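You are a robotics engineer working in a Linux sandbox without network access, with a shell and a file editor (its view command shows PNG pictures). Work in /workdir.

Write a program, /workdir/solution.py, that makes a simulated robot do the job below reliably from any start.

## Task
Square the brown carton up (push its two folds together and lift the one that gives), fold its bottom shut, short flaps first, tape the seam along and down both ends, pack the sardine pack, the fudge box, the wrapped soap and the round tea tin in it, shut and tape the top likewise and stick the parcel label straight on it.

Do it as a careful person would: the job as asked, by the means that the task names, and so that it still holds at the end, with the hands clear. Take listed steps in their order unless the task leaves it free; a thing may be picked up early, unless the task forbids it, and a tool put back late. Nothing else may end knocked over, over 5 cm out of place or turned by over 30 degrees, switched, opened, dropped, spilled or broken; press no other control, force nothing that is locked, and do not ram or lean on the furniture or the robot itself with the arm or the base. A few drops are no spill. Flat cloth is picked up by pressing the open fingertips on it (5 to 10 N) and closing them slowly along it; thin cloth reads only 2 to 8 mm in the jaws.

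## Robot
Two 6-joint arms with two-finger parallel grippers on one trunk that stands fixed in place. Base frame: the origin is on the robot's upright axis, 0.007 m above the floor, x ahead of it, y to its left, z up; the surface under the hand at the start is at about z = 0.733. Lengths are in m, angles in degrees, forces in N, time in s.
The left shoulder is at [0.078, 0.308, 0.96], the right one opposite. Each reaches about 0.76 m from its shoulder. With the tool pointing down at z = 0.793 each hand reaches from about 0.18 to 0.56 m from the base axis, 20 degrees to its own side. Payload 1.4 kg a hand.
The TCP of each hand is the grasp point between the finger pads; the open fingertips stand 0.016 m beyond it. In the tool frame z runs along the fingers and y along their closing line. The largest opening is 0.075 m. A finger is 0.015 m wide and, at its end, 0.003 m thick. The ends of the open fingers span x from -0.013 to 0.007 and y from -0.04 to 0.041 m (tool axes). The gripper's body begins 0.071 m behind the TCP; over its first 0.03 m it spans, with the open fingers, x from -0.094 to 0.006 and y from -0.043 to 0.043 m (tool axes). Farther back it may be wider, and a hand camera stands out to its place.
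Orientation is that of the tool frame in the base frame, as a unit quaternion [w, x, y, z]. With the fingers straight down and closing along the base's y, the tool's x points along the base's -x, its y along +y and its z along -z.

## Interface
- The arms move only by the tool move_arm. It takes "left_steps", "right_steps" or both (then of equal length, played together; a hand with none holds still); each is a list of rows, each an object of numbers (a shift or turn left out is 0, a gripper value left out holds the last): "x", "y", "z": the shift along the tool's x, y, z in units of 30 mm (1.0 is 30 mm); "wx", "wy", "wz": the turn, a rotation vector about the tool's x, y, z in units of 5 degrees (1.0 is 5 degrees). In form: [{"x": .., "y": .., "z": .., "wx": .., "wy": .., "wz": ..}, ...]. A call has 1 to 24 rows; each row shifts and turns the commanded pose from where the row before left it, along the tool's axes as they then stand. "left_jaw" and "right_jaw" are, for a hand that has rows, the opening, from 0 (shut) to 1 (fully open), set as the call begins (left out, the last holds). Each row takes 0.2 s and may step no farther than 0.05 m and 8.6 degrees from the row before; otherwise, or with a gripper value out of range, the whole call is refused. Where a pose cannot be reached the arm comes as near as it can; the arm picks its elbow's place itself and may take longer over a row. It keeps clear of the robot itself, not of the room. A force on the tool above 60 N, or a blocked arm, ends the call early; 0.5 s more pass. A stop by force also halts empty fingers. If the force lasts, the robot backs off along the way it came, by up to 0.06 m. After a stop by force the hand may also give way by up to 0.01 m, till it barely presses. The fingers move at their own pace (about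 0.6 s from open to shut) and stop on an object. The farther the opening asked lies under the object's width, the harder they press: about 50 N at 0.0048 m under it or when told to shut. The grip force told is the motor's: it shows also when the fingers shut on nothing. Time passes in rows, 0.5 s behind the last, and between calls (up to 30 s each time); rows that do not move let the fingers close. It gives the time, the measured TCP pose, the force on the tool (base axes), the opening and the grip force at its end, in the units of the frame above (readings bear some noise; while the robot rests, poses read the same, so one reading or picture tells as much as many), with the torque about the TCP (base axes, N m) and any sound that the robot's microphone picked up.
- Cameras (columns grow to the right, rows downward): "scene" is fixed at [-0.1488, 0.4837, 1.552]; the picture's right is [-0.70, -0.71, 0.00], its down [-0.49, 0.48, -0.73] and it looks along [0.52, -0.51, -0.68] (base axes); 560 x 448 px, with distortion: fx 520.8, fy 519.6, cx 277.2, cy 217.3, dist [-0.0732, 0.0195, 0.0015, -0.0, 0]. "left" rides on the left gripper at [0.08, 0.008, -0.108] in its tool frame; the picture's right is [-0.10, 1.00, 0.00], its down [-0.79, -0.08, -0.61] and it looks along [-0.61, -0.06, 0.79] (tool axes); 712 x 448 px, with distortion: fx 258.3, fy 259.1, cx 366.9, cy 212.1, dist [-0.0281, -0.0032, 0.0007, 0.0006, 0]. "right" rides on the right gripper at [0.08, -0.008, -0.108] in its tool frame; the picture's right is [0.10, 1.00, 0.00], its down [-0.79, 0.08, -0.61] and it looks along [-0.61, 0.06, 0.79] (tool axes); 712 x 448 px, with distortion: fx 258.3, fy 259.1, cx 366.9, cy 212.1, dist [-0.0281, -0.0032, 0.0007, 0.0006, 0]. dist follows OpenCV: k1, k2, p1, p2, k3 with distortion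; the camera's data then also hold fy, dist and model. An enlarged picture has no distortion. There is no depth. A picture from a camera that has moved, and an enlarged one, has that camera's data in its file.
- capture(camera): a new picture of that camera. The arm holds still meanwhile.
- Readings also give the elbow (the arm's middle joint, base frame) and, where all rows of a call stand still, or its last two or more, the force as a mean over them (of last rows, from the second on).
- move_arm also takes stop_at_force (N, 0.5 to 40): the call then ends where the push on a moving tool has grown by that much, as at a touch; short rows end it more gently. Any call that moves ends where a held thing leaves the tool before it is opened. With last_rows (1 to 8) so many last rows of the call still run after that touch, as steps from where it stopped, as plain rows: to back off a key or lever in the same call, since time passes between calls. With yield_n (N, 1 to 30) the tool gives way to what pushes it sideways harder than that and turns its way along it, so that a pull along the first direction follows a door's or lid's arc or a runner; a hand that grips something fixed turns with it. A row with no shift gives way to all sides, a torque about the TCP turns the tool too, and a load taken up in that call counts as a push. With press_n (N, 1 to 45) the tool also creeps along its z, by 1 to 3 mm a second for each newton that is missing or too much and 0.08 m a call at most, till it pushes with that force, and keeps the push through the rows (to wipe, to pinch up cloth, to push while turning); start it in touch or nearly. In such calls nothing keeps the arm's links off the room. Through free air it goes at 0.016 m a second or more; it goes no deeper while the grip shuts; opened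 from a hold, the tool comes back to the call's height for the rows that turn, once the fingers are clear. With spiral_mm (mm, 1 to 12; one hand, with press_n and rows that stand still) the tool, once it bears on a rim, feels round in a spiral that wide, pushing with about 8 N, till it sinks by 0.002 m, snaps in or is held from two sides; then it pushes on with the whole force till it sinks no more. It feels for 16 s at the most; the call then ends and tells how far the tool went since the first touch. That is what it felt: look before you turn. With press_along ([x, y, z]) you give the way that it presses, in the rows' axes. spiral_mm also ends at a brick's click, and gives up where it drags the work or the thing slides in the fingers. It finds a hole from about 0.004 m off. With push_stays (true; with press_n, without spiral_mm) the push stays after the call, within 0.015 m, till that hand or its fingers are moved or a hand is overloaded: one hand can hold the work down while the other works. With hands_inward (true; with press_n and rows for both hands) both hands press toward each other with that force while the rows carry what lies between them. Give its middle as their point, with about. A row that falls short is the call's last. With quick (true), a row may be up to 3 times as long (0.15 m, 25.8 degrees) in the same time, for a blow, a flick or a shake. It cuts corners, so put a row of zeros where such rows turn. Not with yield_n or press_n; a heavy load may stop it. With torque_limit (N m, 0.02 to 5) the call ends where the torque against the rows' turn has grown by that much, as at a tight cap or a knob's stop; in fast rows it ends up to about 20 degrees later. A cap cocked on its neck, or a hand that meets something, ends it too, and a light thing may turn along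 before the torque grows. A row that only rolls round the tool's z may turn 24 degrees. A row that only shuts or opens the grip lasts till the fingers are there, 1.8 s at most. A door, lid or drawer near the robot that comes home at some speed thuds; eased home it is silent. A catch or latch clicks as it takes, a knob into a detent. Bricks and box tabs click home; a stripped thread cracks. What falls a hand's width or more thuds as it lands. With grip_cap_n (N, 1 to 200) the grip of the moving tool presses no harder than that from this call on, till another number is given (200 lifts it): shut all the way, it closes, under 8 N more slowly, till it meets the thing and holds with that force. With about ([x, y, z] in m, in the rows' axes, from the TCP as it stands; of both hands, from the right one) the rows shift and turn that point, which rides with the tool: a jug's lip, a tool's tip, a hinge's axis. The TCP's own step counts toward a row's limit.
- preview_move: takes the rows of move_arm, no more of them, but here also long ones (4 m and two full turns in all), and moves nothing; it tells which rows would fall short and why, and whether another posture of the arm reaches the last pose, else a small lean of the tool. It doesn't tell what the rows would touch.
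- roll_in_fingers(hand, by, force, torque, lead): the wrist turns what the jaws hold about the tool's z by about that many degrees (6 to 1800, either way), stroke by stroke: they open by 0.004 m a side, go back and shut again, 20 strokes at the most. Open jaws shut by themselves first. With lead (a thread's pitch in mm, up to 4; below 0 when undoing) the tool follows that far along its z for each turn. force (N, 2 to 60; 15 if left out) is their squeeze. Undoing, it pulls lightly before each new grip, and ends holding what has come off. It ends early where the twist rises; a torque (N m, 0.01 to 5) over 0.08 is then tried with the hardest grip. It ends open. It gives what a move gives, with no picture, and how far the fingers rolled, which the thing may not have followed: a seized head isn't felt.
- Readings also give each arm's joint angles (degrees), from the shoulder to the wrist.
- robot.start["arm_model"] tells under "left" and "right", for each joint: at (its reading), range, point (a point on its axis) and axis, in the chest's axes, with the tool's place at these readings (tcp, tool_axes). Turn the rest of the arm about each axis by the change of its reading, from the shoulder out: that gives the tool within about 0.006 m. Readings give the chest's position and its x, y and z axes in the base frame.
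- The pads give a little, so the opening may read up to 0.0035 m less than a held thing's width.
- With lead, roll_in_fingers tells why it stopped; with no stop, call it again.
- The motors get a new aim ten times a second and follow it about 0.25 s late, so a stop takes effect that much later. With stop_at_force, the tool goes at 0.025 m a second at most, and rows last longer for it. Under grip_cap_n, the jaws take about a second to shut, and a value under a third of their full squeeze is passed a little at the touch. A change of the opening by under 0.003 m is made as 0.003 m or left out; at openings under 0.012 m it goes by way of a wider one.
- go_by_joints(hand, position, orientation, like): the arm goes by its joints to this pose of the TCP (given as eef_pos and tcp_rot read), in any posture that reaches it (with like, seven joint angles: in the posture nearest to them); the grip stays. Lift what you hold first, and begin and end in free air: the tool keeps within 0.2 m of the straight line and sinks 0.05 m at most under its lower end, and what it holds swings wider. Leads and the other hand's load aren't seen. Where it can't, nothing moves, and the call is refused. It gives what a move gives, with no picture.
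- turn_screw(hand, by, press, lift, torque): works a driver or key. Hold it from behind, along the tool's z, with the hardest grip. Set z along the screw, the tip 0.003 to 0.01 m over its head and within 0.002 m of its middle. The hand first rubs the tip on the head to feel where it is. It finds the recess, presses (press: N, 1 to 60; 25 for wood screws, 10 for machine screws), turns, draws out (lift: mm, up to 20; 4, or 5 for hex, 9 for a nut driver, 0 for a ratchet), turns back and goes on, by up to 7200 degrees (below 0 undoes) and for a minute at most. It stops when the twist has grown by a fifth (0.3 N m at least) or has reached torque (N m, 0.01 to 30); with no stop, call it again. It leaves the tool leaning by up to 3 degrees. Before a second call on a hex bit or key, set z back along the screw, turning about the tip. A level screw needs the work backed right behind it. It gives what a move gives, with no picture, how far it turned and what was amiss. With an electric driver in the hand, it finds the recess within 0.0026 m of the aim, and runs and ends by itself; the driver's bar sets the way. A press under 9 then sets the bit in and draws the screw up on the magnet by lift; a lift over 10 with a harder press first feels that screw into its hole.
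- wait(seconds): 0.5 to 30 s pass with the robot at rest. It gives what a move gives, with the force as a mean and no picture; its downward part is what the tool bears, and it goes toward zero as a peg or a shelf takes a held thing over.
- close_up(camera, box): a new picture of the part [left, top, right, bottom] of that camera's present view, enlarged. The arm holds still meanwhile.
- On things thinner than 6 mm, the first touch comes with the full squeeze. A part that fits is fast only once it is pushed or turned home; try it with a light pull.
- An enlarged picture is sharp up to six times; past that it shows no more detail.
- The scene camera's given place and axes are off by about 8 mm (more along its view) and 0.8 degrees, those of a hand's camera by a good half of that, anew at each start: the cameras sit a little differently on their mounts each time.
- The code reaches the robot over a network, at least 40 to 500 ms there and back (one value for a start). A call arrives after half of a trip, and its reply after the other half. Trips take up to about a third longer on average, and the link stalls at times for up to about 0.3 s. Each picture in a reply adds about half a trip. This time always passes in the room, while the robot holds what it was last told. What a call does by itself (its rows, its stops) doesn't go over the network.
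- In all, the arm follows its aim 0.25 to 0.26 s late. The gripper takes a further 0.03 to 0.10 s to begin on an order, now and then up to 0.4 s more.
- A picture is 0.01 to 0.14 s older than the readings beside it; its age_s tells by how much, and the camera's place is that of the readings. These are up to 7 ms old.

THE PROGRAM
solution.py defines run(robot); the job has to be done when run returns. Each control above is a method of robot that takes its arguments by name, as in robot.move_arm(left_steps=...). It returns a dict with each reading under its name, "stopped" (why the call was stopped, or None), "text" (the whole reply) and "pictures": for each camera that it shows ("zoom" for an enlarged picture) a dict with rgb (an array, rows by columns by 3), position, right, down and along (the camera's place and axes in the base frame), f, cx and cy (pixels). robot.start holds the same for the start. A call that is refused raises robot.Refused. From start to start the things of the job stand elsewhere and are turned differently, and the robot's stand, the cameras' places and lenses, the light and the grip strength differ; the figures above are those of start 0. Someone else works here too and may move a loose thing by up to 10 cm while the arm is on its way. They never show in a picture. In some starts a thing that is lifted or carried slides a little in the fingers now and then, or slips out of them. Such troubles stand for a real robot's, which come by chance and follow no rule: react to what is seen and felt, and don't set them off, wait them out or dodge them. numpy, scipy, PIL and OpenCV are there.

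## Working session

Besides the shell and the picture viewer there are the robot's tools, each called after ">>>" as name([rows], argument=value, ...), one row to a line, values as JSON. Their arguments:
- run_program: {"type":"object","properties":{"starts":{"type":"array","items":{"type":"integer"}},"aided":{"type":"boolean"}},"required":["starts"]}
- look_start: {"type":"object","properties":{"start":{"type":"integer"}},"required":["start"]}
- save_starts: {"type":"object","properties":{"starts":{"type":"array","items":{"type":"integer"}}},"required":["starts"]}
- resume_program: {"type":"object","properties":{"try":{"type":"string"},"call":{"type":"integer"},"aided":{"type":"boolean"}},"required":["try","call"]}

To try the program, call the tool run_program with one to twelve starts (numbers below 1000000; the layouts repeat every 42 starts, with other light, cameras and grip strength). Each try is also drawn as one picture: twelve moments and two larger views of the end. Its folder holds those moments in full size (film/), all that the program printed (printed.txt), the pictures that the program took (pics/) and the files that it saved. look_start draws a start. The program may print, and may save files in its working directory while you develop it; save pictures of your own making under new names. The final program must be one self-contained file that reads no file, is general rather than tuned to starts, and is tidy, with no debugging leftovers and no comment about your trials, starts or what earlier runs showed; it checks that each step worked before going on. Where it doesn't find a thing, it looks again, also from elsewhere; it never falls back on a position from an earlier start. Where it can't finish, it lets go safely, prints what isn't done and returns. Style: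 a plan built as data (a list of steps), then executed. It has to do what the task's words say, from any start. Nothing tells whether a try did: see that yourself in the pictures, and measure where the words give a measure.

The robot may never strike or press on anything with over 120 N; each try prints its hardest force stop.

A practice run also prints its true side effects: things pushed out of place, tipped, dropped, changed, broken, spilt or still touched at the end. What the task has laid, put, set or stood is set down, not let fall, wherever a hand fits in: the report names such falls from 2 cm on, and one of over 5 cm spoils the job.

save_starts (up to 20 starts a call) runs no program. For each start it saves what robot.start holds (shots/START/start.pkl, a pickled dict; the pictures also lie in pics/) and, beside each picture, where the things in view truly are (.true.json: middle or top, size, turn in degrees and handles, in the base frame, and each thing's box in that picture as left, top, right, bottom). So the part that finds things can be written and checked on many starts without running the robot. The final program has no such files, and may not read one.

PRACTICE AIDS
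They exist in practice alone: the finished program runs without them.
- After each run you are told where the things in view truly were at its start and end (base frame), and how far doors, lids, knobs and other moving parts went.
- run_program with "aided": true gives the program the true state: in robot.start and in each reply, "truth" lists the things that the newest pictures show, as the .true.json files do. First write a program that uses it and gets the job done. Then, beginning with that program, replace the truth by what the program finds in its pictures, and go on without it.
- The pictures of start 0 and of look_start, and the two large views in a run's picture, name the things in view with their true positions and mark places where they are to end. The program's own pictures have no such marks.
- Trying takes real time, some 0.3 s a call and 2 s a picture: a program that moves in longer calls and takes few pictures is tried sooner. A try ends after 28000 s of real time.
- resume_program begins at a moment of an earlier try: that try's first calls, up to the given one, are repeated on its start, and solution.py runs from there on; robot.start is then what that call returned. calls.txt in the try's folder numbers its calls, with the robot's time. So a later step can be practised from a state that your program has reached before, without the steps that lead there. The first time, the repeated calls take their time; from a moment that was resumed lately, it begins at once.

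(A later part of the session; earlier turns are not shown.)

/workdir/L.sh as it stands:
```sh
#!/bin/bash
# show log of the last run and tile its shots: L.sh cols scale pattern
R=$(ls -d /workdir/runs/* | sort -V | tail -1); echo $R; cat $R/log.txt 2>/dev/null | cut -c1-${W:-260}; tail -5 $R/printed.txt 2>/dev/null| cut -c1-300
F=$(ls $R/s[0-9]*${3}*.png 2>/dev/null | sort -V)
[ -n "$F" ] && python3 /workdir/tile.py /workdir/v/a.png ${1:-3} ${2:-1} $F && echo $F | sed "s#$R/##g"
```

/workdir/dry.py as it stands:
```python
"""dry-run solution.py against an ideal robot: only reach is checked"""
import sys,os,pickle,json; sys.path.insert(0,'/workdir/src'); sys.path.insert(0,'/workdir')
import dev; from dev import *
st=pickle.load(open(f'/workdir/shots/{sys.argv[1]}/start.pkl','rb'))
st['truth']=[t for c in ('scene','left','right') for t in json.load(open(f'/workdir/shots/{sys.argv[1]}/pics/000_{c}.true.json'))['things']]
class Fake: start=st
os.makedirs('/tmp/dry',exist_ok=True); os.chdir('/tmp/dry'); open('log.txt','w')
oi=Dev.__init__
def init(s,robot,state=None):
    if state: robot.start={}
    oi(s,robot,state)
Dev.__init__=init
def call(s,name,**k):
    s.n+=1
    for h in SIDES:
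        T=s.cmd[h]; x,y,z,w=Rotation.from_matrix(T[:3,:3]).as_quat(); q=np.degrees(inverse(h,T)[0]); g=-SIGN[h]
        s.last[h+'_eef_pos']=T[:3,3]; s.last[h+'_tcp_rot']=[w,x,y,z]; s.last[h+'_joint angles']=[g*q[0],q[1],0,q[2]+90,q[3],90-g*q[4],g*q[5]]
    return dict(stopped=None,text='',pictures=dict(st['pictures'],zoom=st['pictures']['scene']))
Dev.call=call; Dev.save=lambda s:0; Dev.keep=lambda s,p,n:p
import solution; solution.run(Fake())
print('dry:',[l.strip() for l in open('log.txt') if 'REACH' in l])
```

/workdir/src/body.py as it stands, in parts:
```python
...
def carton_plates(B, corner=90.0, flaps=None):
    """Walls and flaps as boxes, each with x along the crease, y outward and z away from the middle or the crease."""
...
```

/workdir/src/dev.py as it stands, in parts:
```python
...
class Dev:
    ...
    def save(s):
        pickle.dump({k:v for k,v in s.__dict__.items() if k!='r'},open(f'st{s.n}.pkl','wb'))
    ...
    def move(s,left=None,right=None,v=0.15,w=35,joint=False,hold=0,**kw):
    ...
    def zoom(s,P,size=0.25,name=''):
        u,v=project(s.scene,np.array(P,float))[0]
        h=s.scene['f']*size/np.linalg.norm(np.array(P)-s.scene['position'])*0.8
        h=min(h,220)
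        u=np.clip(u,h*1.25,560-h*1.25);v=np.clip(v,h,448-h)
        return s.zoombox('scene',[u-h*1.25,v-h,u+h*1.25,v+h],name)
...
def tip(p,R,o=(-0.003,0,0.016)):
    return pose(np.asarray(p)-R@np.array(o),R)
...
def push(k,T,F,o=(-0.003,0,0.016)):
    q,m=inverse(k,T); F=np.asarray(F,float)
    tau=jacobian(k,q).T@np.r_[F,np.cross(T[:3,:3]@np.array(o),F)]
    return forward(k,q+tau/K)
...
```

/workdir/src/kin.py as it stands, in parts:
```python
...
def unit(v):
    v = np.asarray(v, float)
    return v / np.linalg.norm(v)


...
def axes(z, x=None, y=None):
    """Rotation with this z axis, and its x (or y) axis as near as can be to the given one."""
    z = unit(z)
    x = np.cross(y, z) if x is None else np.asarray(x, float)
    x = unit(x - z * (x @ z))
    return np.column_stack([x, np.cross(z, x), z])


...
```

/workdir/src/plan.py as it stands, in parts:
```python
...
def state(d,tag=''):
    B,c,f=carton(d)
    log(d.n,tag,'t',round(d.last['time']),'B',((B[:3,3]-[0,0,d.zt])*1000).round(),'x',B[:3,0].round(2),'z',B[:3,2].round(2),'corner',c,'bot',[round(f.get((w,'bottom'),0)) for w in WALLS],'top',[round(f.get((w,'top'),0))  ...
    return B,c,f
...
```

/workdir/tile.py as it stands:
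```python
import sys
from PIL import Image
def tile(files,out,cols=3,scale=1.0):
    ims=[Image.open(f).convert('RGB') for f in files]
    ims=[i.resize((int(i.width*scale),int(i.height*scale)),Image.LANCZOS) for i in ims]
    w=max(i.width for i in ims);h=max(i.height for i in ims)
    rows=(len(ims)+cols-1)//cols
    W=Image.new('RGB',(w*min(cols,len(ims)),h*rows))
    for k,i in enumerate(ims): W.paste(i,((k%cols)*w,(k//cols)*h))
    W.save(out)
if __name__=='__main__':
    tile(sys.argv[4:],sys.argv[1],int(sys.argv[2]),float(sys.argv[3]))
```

```bash
cd /workdir && ./L.sh 3 0.7
```

```text
/workdir/runs/023_start9
30  t 46 B [431. -63.  86.] x [0.13 0.99 0.02] z [ 0.99 -0.13 -0.  ] corner 110.8 bot [0, 0, 0, 1] top [0, 0, 0, 0]
31  t 47 B [430. -54.  84.] x [ 0.11  0.99 -0.  ] z [ 0.99 -0.11 -0.  ] corner 108.1 bot [0, 0, 0, 1] top [1, 0, 0, 0]
   choose left margin 27.0 bad 0.0 z [ 0.24 -0.31 -0.92] x [-0.74  0.55 -0.38] q [-39.  39. -24.  53.  -5.  -3.]
32  t 51 B [430. -54.  84.] x [ 0.11  0.99 -0.  ] z [ 0.99 -0.11  0.  ] corner 108.0 bot [0, 0, 0, 1] top [1, 0, 0, 0]
33  t 53 B [430. -52.  84.] x [ 0.11  0.99 -0.  ] z [ 0.99 -0.11 -0.  ] corner 109.4 bot [0, 0, 0, 1] top [1, 0, 0, 0]
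34 right off t 55 B [430. -52.  83.] x [0.11 0.99 0.  ] z [ 0.99 -0.11 -0.  ] corner 110.0 bot [0, 0, 0, 1] top [1, 0, 0, 0]
35 140 t 57 B [434. -22.  64.] x [0.11 0.99 0.  ] z [ 0.99 -0.11 -0.  ] corner 135.0 bot [0, 0, 0, 1] top [1, 0, 0, 0]
35  l tip [424.  40. 872.] dq [-1.5 -2.7 -2.   2.8 -1.7 -2.2] felt [-4.8 -1.3  9. ] F [1.5, -2.6, 13.5] w 0.0
36 free t 60 B [433. -98.  88.] x [ 0.15  0.99 -0.  ] z [ 0.99 -0.15 -0.  ] corner 81.4 bot [0, 0, 0, 1] top [1, 0, 0, 0]
37 free t 66 B [ 432. -101.   88.] x [0.15 0.99 0.  ] z [ 0.99 -0.15 -0.  ] corner 79.2 bot [0, 0, 0, 1] top [1, 0, 0, 0]
  OUT OF REACH 37 left -4.6 [-47.  64. -76.  79.  -2. -10.]
           ~~~~~~^^^^^^^^^^^^
  File "/workdir/src/dev.py", line 54, in rows
    if m<-3 and type(s.r).__name__!='Fake': raise SystemError('reach')
                                            ^^^^^^^^^^^^^^^^^^^^^^^^^^
SystemError: reach
```

```bash
cd /workdir && cat > solution.py <<'E'
import sys; sys.path.insert(0,'/workdir/src')
from plan import *
def run(robot):
    d=Dev(robot,'023_start9/st35.pkl'); d.zt=zt=0.74
    B,c,f=state(d); R=axes([0.35,-0.5,-0.8],[-0.74,0.55,-0.38])
    def top(a,u=0.0): return base+ex*(u-0.17*np.cos(np.radians(a)))+Z*(0.004+0.17*np.sin(np.radians(a)))
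    for t in (8,30):
        F0=carton_plates(B,c)['front'][0]; ex=unit(B[:3,0]*[1,1,0]); base=np.r_[F0[:2,3],zt+0.004]
        if c<130:
            d.move(left=tip(top(c)+0.02*Z,R))
            d.move(left=[push('left',tip(top(a),R),-7*Z+ex*2) for a in np.linspace(c,138,6)],v=0.08); state(d)
        d.call('wait',seconds=t)
        d.move(left=[tip(top(a),R) for a in np.linspace(135,100,5)]+[tip(top(95)+0.03*Z,R)],v=0.08); B,c,f=state(d,'free')
        for i in range(2): d.call('wait',seconds=5); B,c,f=state(d,'free'); d.save()
        if c>86: break
    d.zoom(B[:3,3],0.3)
E
python3 dry.py 9
```

```text
dry: []
```

>>> resume_program(try="023_start9", call=35, aided=true)

```text
start 9: the program ran to its end; ended at 81 s after 5 calls; force stops 0; side effects: none; picture: runs/024_start9/film.png
truly, at the start (base frame, m): brown carton middle [0.442, -0.023, 0.742], turned -98.0 degrees; sardine pack middle [0.343, 0.222, 0.754], turned -174.0 degrees; brown carton inside top [0.398, -0.016, 0.829], turned -98.0 degrees; fudge box middle [0.32, 0.341, 0.76], turned 26.0 degrees; wrapped soap middle [0.438, 0.256, 0.755], turned -89.0 degrees; round tea tin middle [0.519, 0.308, 0.76], turned -158.0 degrees; parcel label middle [0.58, 0.167, 0.815], turned -56.0 degrees; brown carton front bottom flap middle [0.349, -0.01, 0.742], turned to 0.0 degrees (shut 90.0, open 0.0); brown carton left bottom flap middle [0.358, 0.025, 0.749], turned to 0.0 degrees (shut 90.0, open 0.0); brown carton back bottom flap middle [0.325, -0.178, 0.752], turned to 0.0 degrees (shut 90.0, open 0.0); brown carton right bottom flap middle [0.324, -0.213, 0.745], turned to -0.0 degrees (shut 90.0, open 0.0); brown carton left wall middle [0.447, 0.012, 0.749],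 turned to 2.0 degrees (shut 90.0, open 0.0); brown carton back wall middle [0.418, -0.191, 0.752], turned to 178.0 degrees (shut 90.0, open 0.0); brown carton right wall middle [0.413, -0.226, 0.745], turned to 2.0 degrees (shut 90.0, open 0.0); label feeder middle [0.601, 0.181, 0.778], turned -56.0 degrees; brown carton front top flap middle [0.535, -0.036, 0.742], turned to 0.0 degrees (shut 90.0, open 0.0)
truly, at the end (base frame, m): brown carton middle [0.437, -0.092, 0.742], turned -98.0 degrees; sardine pack middle [0.343, 0.222, 0.754], turned -174.0 degrees; brown carton inside top [0.393, -0.086, 0.829], turned -98.0 degrees; fudge box middle [0.32, 0.341, 0.76], turned 26.0 degrees; wrapped soap middle [0.438, 0.256, 0.755], turned -89.0 degrees; parcel label middle [0.58, 0.167, 0.815], turned -56.0 degrees; brown carton back wall middle [0.438, -0.084, 0.916], turned to 87.1 degrees (shut 90.0, open 0.0); brown carton back bottom flap middle [0.345, -0.071, 0.915], turned to 0.0 degrees (shut 90.0, open 0.0); brown carton back top flap middle [0.531, -0.096, 0.915], turned to 0.0 degrees (shut 90.0, open 0.0); brown carton right wall middle [0.421, -0.209, 0.829], turned to 92.9 degrees (shut 90.0, open 0.0); brown carton left wall middle [0.454, 0.033, 0.829], turned to 92.9 degrees (shut 90.0, open 0.0); brown carton right top flap middle [0.51, -0.221, 0.829], turned to -0.0 degrees (shut 90.0, open 0.0); brown carton right bottom flap middle [0.332, -0.197, 0.829], turned to -0.0 degrees (shut 90.0, open 0.0); brown carton left bottom flap middle [0.365, 0.045, 0.829], turned to 0.0 degrees (shut 90.0, open 0.0); brown carton left top flap middle [0.543, 0.02, 0.829], turned to 0.9 degrees (shut 90.0, open 0.0); brown carton front bottom flap middle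 [0.344, -0.08, 0.743], turned to 0.8 degrees (shut 90.0, open 0.0)
truly, parts that move: brown carton front bottom flap turns from 90 (shut) to 0 (open) degrees: 0 at the start, 0 to 0.8 on the way, 0.8 at the end; brown carton left bottom flap turns from 90 (shut) to 0 (open) degrees: 0 at the start, 0 to 0 on the way, 0 at the end; brown carton back bottom flap turns from 90 (shut) to 0 (open) degrees: 0 at the start, 0 to 0 on the way, 0 at the end; brown carton right bottom flap turns from 90 (shut) to 0 (open) degrees: -0 at the start, -0 to -0 on the way, -0 at the end; brown carton left wall turns from 90 (shut) to 0 (open) degrees: 2 at the start, 2 to 135 on the way, 92.9 at the end; brown carton back wall turns from 90 (shut) to 0 (open) degrees: 178 at the start, 45 to 178 on the way, 87.1 at the end; brown carton right wall turns from 90 (shut) to 0 (open) degrees: 2 at the start, 2 to 135 on the way, 92.9 at the end; brown carton front top flap turns from 90 (shut) to 0 (open) degrees: 0 at the start, 0 to 0 on the way, 0 at the end
```

```bash
cd /workdir && ./L.sh 3 0.7
```

```text
/workdir/runs/024_start9
35  t 57 B [434. -22.  64.] x [0.11 0.99 0.  ] z [ 0.99 -0.11 -0.  ] corner 135.0 bot [0, 0, 0, 1] top [1, 0, 0, 0]
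37 free t 69 B [438. -87.  89.] x [0.13 0.99 0.  ] z [ 0.99 -0.13 -0.  ] corner 94.0 bot [0, 0, 0, 1] top [1, 0, 0, 0]
38 free t 75 B [437. -88.  89.] x [0.13 0.99 0.  ] z [ 0.99 -0.13 -0.  ] corner 92.9 bot [0, 0, 0, 1] top [1, 0, 0, 0]
39 free t 80 B [437. -88.  89.] x [0.13 0.99 0.  ] z [ 0.99 -0.13 -0.  ] corner 92.9 bot [0, 0, 0, 1] top [1, 0, 0, 0]
s040_zscene.png
```

```bash
cd /workdir && ls && wc -l src/*.py solution.py
```

```text
L.sh
dry.py
ov.py
pics
runs
shots
solution.py
src
start0
tile.py
v
   65 src/body.py
  147 src/dev.py
  121 src/kin.py
  104 src/plan.py
   16 solution.py
  453 total
```

```bash
cd /workdir && cat src/kin.py src/dev.py
```

```text
import math
import numpy as np
from scipy.spatial.transform import Rotation

X, Y, Z = np.eye(3)
SIDES = ("left", "right")
SIGN = {"left": 1.0, "right": -1.0}


def unit(v):
    v = np.asarray(v, float)
    return v / np.linalg.norm(v)


def rot(axis, degrees):
    return Rotation.from_rotvec(np.multiply.outer(np.radians(degrees), unit(axis))).as_matrix()


def expm(v):
    return Rotation.from_rotvec(v).as_matrix()


def logm(R):
    return Rotation.from_matrix(R).as_rotvec()


def pose(p=(0, 0, 0), R=np.eye(3)):
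    T = np.tile(np.eye(4), np.broadcast_shapes(np.shape(p)[:-1], np.shape(R)[:-2]) + (1, 1))
    T[..., :3, 3], T[..., :3, :3] = p, R
    return T


def inv(T):
    return pose(-T[:3, :3].T @ T[:3, 3], T[:3, :3].T)


def apply(T, points):
    return np.asarray(points, float) @ T[:3, :3].T + T[:3, 3]


def axes(z, x=None, y=None):
    """Rotation with this z axis, and its x (or y) axis as near as can be to the given one."""
    z = unit(z)
    x = np.cross(y, z) if x is None else np.asarray(x, float)
    x = unit(x - z * (x @ z))
    return np.column_stack([x, np.cross(z, x), z])


def blend(A, B, s):
    return pose(A[:3, 3] + s * (B[:3, 3] - A[:3, 3]), A[:3, :3] @ expm(s * logm(A[:3, :3].T @ B[:3, :3])))


def gap(A, B):
    """Distance (m) and angle (degrees) between two poses."""
    return np.linalg.norm(A[:3, 3] - B[:3, 3]), math.degrees(np.linalg.norm(logm(A[:3, :3].T @ B[:3, :3])))


# Joint vectors are in radians: base yaw, three pitches, wrist yaw, roll; all right-handed,
# and zero with the upper arm upright and the rest pointing ahead.
UPPER, FORE, FORE_UP, WRIST, HAND, HAND_SIDE = 0.264, 0.245, 0.06, 0.074, 0.1663, 0.044
LINKS = np.array([[0, 0, 0], [0.02, 0, 0], [0, 0, UPPER], [FORE, 0, FORE_UP], [WRIST, 0, 0], [0, 0, 0]])
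JOINT_AXES = (2, 1, 1, 1, 2, 0)
TOOL = pose([HAND, 0, -HAND_SIDE], np.column_stack([-Z, Y, X]))
LOW = {"left": np.radians([-173, -88, -88, -88, -88, -118]), "right": np.radians([-148, -88, -88, -88, -88, -118])}
HIGH = {"left": np.radians([148, 118, 85, 88, 88, 118]), "right": np.radians([173, 118, 85, 88, 88, 118])}


def arm_base(side):
    return np.array([0.06, 0.3 * SIGN[side], 0.96])


def joints_from_reading(side, a):
    s = -SIGN[side]
    return np.radians([s * a[0], a[1], a[3] - 90, a[4], s * (90 - a[5]), s * a[6]])


def link_frames(side, q):
    """Frames of the six links and of the tool, for one joint vector or an array of them."""
    q = np.asarray(q)
    T, frames = pose(arm_base(side)), []
    for n, (link, k) in enumerate(zip(LINKS, JOINT_AXES)):
        M = np.tile(pose(link), q.shape[:-1] + (1, 1))
        i, j = (k + 1) % 3, (k + 2) % 3
        M[..., i, i] = M[..., j, j] = np.cos(q[..., n])
        M[..., j, i] = np.sin(q[..., n])
        M[..., i, j] = -M[..., j, i]
        T = T @ M
        frames.append(T)
    return frames + [T @ TOOL]


def forward(side, q):
    return link_frames(side, q)[-1]


def jacobian(side, q):
    frames = link_frames(side, q)
    w = np.array([F[:3, k] for F, k in zip(frames, JOINT_AXES)])
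    r = frames[-1][:3, 3] - np.array([F[:3, 3] for F in frames[:6]])
    return np.vstack([np.cross(w, r).T, w.T])


def inverse(side, T):
    """Joints for tool poses, and their least margin to a limit in degrees (below 0: out of reach)."""
    x, y, z = (np.moveaxis(T[..., :3, k], -1, 0) for k in range(3))
    w = np.moveaxis((T @ [-HAND_SIDE, 0, -HAND, 1])[..., :3] - arm_base(side), -1, 0)
    q1 = np.arctan2(w[1], w[0])
    c, s = np.cos(q1), np.sin(q1)
    pitch = np.arctan2(-z[2], c * z[0] + s * z[1])
    q5 = np.arcsin(np.clip(c * z[1] - s * z[0], -1, 1))
    r = np.hypot(w[0], w[1]) - 0.02 - WRIST * np.cos(pitch)
    h = w[2] + WRIST * np.sin(pitch)
    fore, d = math.hypot(FORE, FORE_UP), np.hypot(r, h)
    bend = np.arccos(np.clip((d * d - UPPER ** 2 - fore ** 2) / (2 * UPPER * fore), -1, 1))
    q2 = np.arctan2(r, h) - np.arctan2(fore * np.sin(bend), UPPER + fore * np.cos(bend))
    q3 = bend - math.pi / 2 + math.atan2(FORE_UP, FORE)
    q4 = (pitch - q2 - q3 + math.pi) % (2 * math.pi) - math.pi
    up = np.array([c * np.sin(pitch), s * np.sin(pitch), np.cos(pitch)])
    q = np.stack([q1, q2, q3, q4, q5, np.arctan2((up * y).sum(0), -(up * x).sum(0))], -1)
    margin = np.degrees(np.minimum(q - LOW[side], HIGH[side] - q).min(-1))
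    return q, np.minimum(margin, 500 * (UPPER + fore - d))
"""development-only helpers"""
import os, time, pickle, json
import numpy as np
from PIL import Image
from kin import *
np.set_printoptions(precision=4, suppress=True, linewidth=170)

def log(*a):
    with open('log.txt','a') as f: print(*a,file=f)

def project(p,P):
    P=np.atleast_2d(P)-p['position']
    c=np.c_[P@p['right'],P@p['down'],P@p['along']]
    x,y=c[:,0]/c[:,2],c[:,1]/c[:,2]
    if p.get('dist') is not None:
        k1,k2,p1,p2,k3=p['dist'];r2=x*x+y*y;g=1+k1*r2+k2*r2*r2+k3*r2**3
        x,y=x*g+2*p1*x*y+p2*(r2+2*x*x),y*g+p1*(r2+2*y*y)+2*p2*x*y
    return np.c_[p['f']*x+p['cx'],p.get('fy',p['f'])*y+p['cy']]

class Dev:
    def __init__(s,robot,state=None):
        s.r=robot; s.last=robot.start; s.n=0; s.shots=0; s.T={}
        if state:
            s.__dict__.update(pickle.load(open('/workdir/runs/'+state,'rb')))
        else:
            s.cmd={k:s.pose(k) for k in SIDES}
            s.scene={k:v for k,v in robot.start['pictures']['scene'].items() if k!='rgb'}
        s.note(robot.start)
    def note(s,r):
        if 'left_eef_pos' in r: s.last={k:v for k,v in r.items() if k!='pictures'}
        for t in r.get('truth',[]): s.T[t['name'].replace('brown carton ','')]=dict(t,n=s.n)
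    def save(s):
        pickle.dump({k:v for k,v in s.__dict__.items() if k!='r'},open(f'st{s.n}.pkl','wb'))
    def call(s,name,**k):
        s.n+=1
        r=getattr(s.r,name)(**k); s.note(r)
        ex=[l for l in r['text'].split('\n') if not l.startswith(('time','stops so far','stopped in','left_','right_','chest','taken')) and 'joints allow' not in l and 'times; it has' not in l]
        if ex or r['stopped']: log('  call',s.n,name,r['stopped'],ex)
        return r
    def pose(s,k):
        w,x,y,z=s.last[k+'_tcp_rot']
        return pose(s.last[k+'_eef_pos'],Rotation.from_quat([x,y,z,w]).as_matrix())
    def q(s,k): return joints_from_reading(k,s.last[k+'_joint angles'])
    def jgo(s,k,T):
        x,y,z,w=Rotation.from_matrix(T[:3,:3]).as_quat()
        r=s.call('go_by_joints',hand=k,position=[float(v) for v in T[:3,3]],orientation=[float(v) for v in (w,x,y,z)])
        s.cmd[k]=T.copy(); s.save(); return r
    def rows(s,paths,**kw):
        n=len(next(iter(paths.values())))
        for k,P in paths.items():
            m=min(inverse(k,T)[1] for T in P)
            if m<0:
                log('  OUT OF REACH',s.n,k,round(m,1),np.degrees(inverse(k,P[-1])[0]).round())
                if m<-3 and type(s.r).__name__!='Fake': raise SystemError('reach')
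        for i in range(0,n,24):
            a={}
            for k,P in paths.items():
                rows=[]
                for T in P[i:i+24]:
                    D=inv(s.cmd[k])@T
                    v=np.r_[D[:3,3]/0.03,np.degrees(logm(D[:3,:3]))/5]
                    rows.append(dict(zip(('x','y','z','wx','wy','wz'),map(float,v)))); s.cmd[k]=T
                a[k+'_steps']=rows
            r=s.call('move_arm',**a,**kw)
            if r['stopped']:
                for k in SIDES: s.cmd[k]=s.pose(k)
                s.save(); return r
            s.save()
        return r
    def move(s,left=None,right=None,v=0.15,w=35,joint=False,hold=0,**kw):
        goals={k:(g if isinstance(g,list) else [g]) for k,g in (('left',left),('right',right)) if g is not None}
        paths={k:[] for k in goals}; cur=dict(s.cmd)
        for i in range(len(next(iter(goals.values())))):
            def at(k,u):
                if joint and u<1:
                    a,b=inverse(k,cur[k])[0],inverse(k,goals[k][i])[0]
                    return forward(k,a+u*(b-a))
                return blend(cur[k],goals[k][i],u)
            n=1
            for k in goals:
                P=[at(k,u) for u in np.linspace(0,1,11)]
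                for A,B in zip(P,P[1:]):
                    d,a=gap(A,B); n=max(n,math.ceil(10*d/(v*.2)-1e-6),math.ceil(10*a/(w*.2)-1e-6))
            for k in goals:
                paths[k]+=[at(k,(j+1)/n) for j in range(n)]
            for k in goals: cur[k]=goals[k][i]
        for k in goals: paths[k]+=[paths[k][-1]]*hold
        return s.rows(paths,**kw)
    def jaw(s,k,val,n=1,**kw):
        return s.rows({k:[s.cmd[k]]*n},**{k+'_jaw':val},**kw)
    def by(s,k,d):
        T=s.cmd[k].copy(); T[:3,3]+=d; return T
    def keep(s,p,name):
        s.shots+=1
        fn=f's{s.n:03d}_{name}'
        Image.fromarray(p['rgb']).save(fn+'.png')
        pickle.dump(dict(pic=p,last=s.last,cmd=s.cmd,T=s.T),open(fn+'.pkl','wb')); s.save(); return p
    def cap(s,cam,name=''):
        return s.keep(s.call('capture',camera=cam)['pictures'][cam],cam+name)
    def zoombox(s,cam,box,name=''):
        return s.keep(s.call('close_up',camera=cam,box=[int(b) for b in box])['pictures']['zoom'],'z'+cam+name)
    def zoom(s,P,size=0.25,name=''):
        u,v=project(s.scene,np.array(P,float))[0]
        h=s.scene['f']*size/np.linalg.norm(np.array(P)-s.scene['position'])*0.8
        h=min(h,220)
        u=np.clip(u,h*1.25,560-h*1.25);v=np.clip(v,h,448-h)
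        return s.zoombox('scene',[u-h*1.25,v-h,u+h*1.25,v+h],name)
    def show(s,k,tag=''):
        T=s.pose(k)
        log(s.n,tag,k,'pos',T[:3,3],'err mm',((T[:3,3]-s.cmd[k][:3,3])*1000).round(1),'deg',np.degrees(logm(T[:3,:3]@s.cmd[k][:3,:3].T)).round(1),'F',s.last[k+'_contact_force'],'M',s.last[k+'_moment'],'w',s.last[k+'_grip_width'],s.last[k+'_gripper_force'])
    def angles(s,tag=''):
        c=s.T['brown carton']
        log(s.n,tag,'t',s.last['time'],c['centre'],c['yaw'],c['tilt'],' '.join(''.join(w[0] for w in k.split())+'=%d'%t['now']+('?' if t['n']!=s.n else '') for k,t in sorted(s.T.items(),key=lambda kt:kt[0].split()[::-1]) if 'now' in t))
    def settle(s,k,T,n=3,tol=0.002):
        """correct the command till the reading is at T"""
        for i in range(n):
            M=s.pose(k); e=T[:3,3]-M[:3,3]
            if np.linalg.norm(e)<tol: break
            C=s.cmd[k].copy(); C[:3,3]+=e; C[:3,:3]=T[:3,:3]@M[:3,:3].T@C[:3,:3]
            s.move(**{k:C})
def tip(p,R,o=(-0.003,0,0.016)):
    return pose(np.asarray(p)-R@np.array(o),R)
K=np.array([80,80,80,10,10,10.])
def push(k,T,F,o=(-0.003,0,0.016)):
    q,m=inverse(k,T); F=np.asarray(F,float)
    tau=jacobian(k,q).T@np.r_[F,np.cross(T[:3,:3]@np.array(o),F)]
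    return forward(k,q+tau/K)
def felt(d,k,o=(-0.003,0,0.016)):
    q=d.q(k); J=jacobian(k,q); r=d.pose(k)[:3,:3]@np.array(o)
    Jp=J[:3]+np.cross(J[3:].T,r).T
    w=1/np.array([.35,2,1.4,.3,.3,.3])
    return np.linalg.lstsq(Jp.T*w[:,None],w*K*(q-inverse(k,d.cmd[k])[0]),rcond=None)[0]
def sh(d,k,tag=''):
    T=d.pose(k)
    log(d.n,tag,k[0],'tip',(apply(T,[-0.003,0,0.016])*1000).round(0),'dq',np.degrees(d.q(k)-inverse(k,d.cmd[k])[0]).round(1),'felt',felt(d,k).round(1),'F',d.last[k+'_contact_force'],'w',d.last[k+'_grip_width'])
def jsettle(d,k,T,n=3,tol=0.0015):
    qd=inverse(k,T)[0]
    for i in range(n):
        e=qd-d.q(k); g=gap(d.pose(k),T)
        if g[0]<tol and g[1]<0.6: break
        d.move(**{k:forward(k,inverse(k,d.cmd[k])[0]+e)})
def loads(k,T,L):
    """command for pose T when the tool must exert forces F at tool points o: L=[(F,o),..]"""
    q,m=inverse(k,T); w=np.zeros(6)
    for F,o in L:
        F=np.asarray(F,float); w+=np.r_[F,np.cross(T[:3,:3]@np.array(o),F)]
    return forward(k,q+jacobian(k,q).T@w/K)
```

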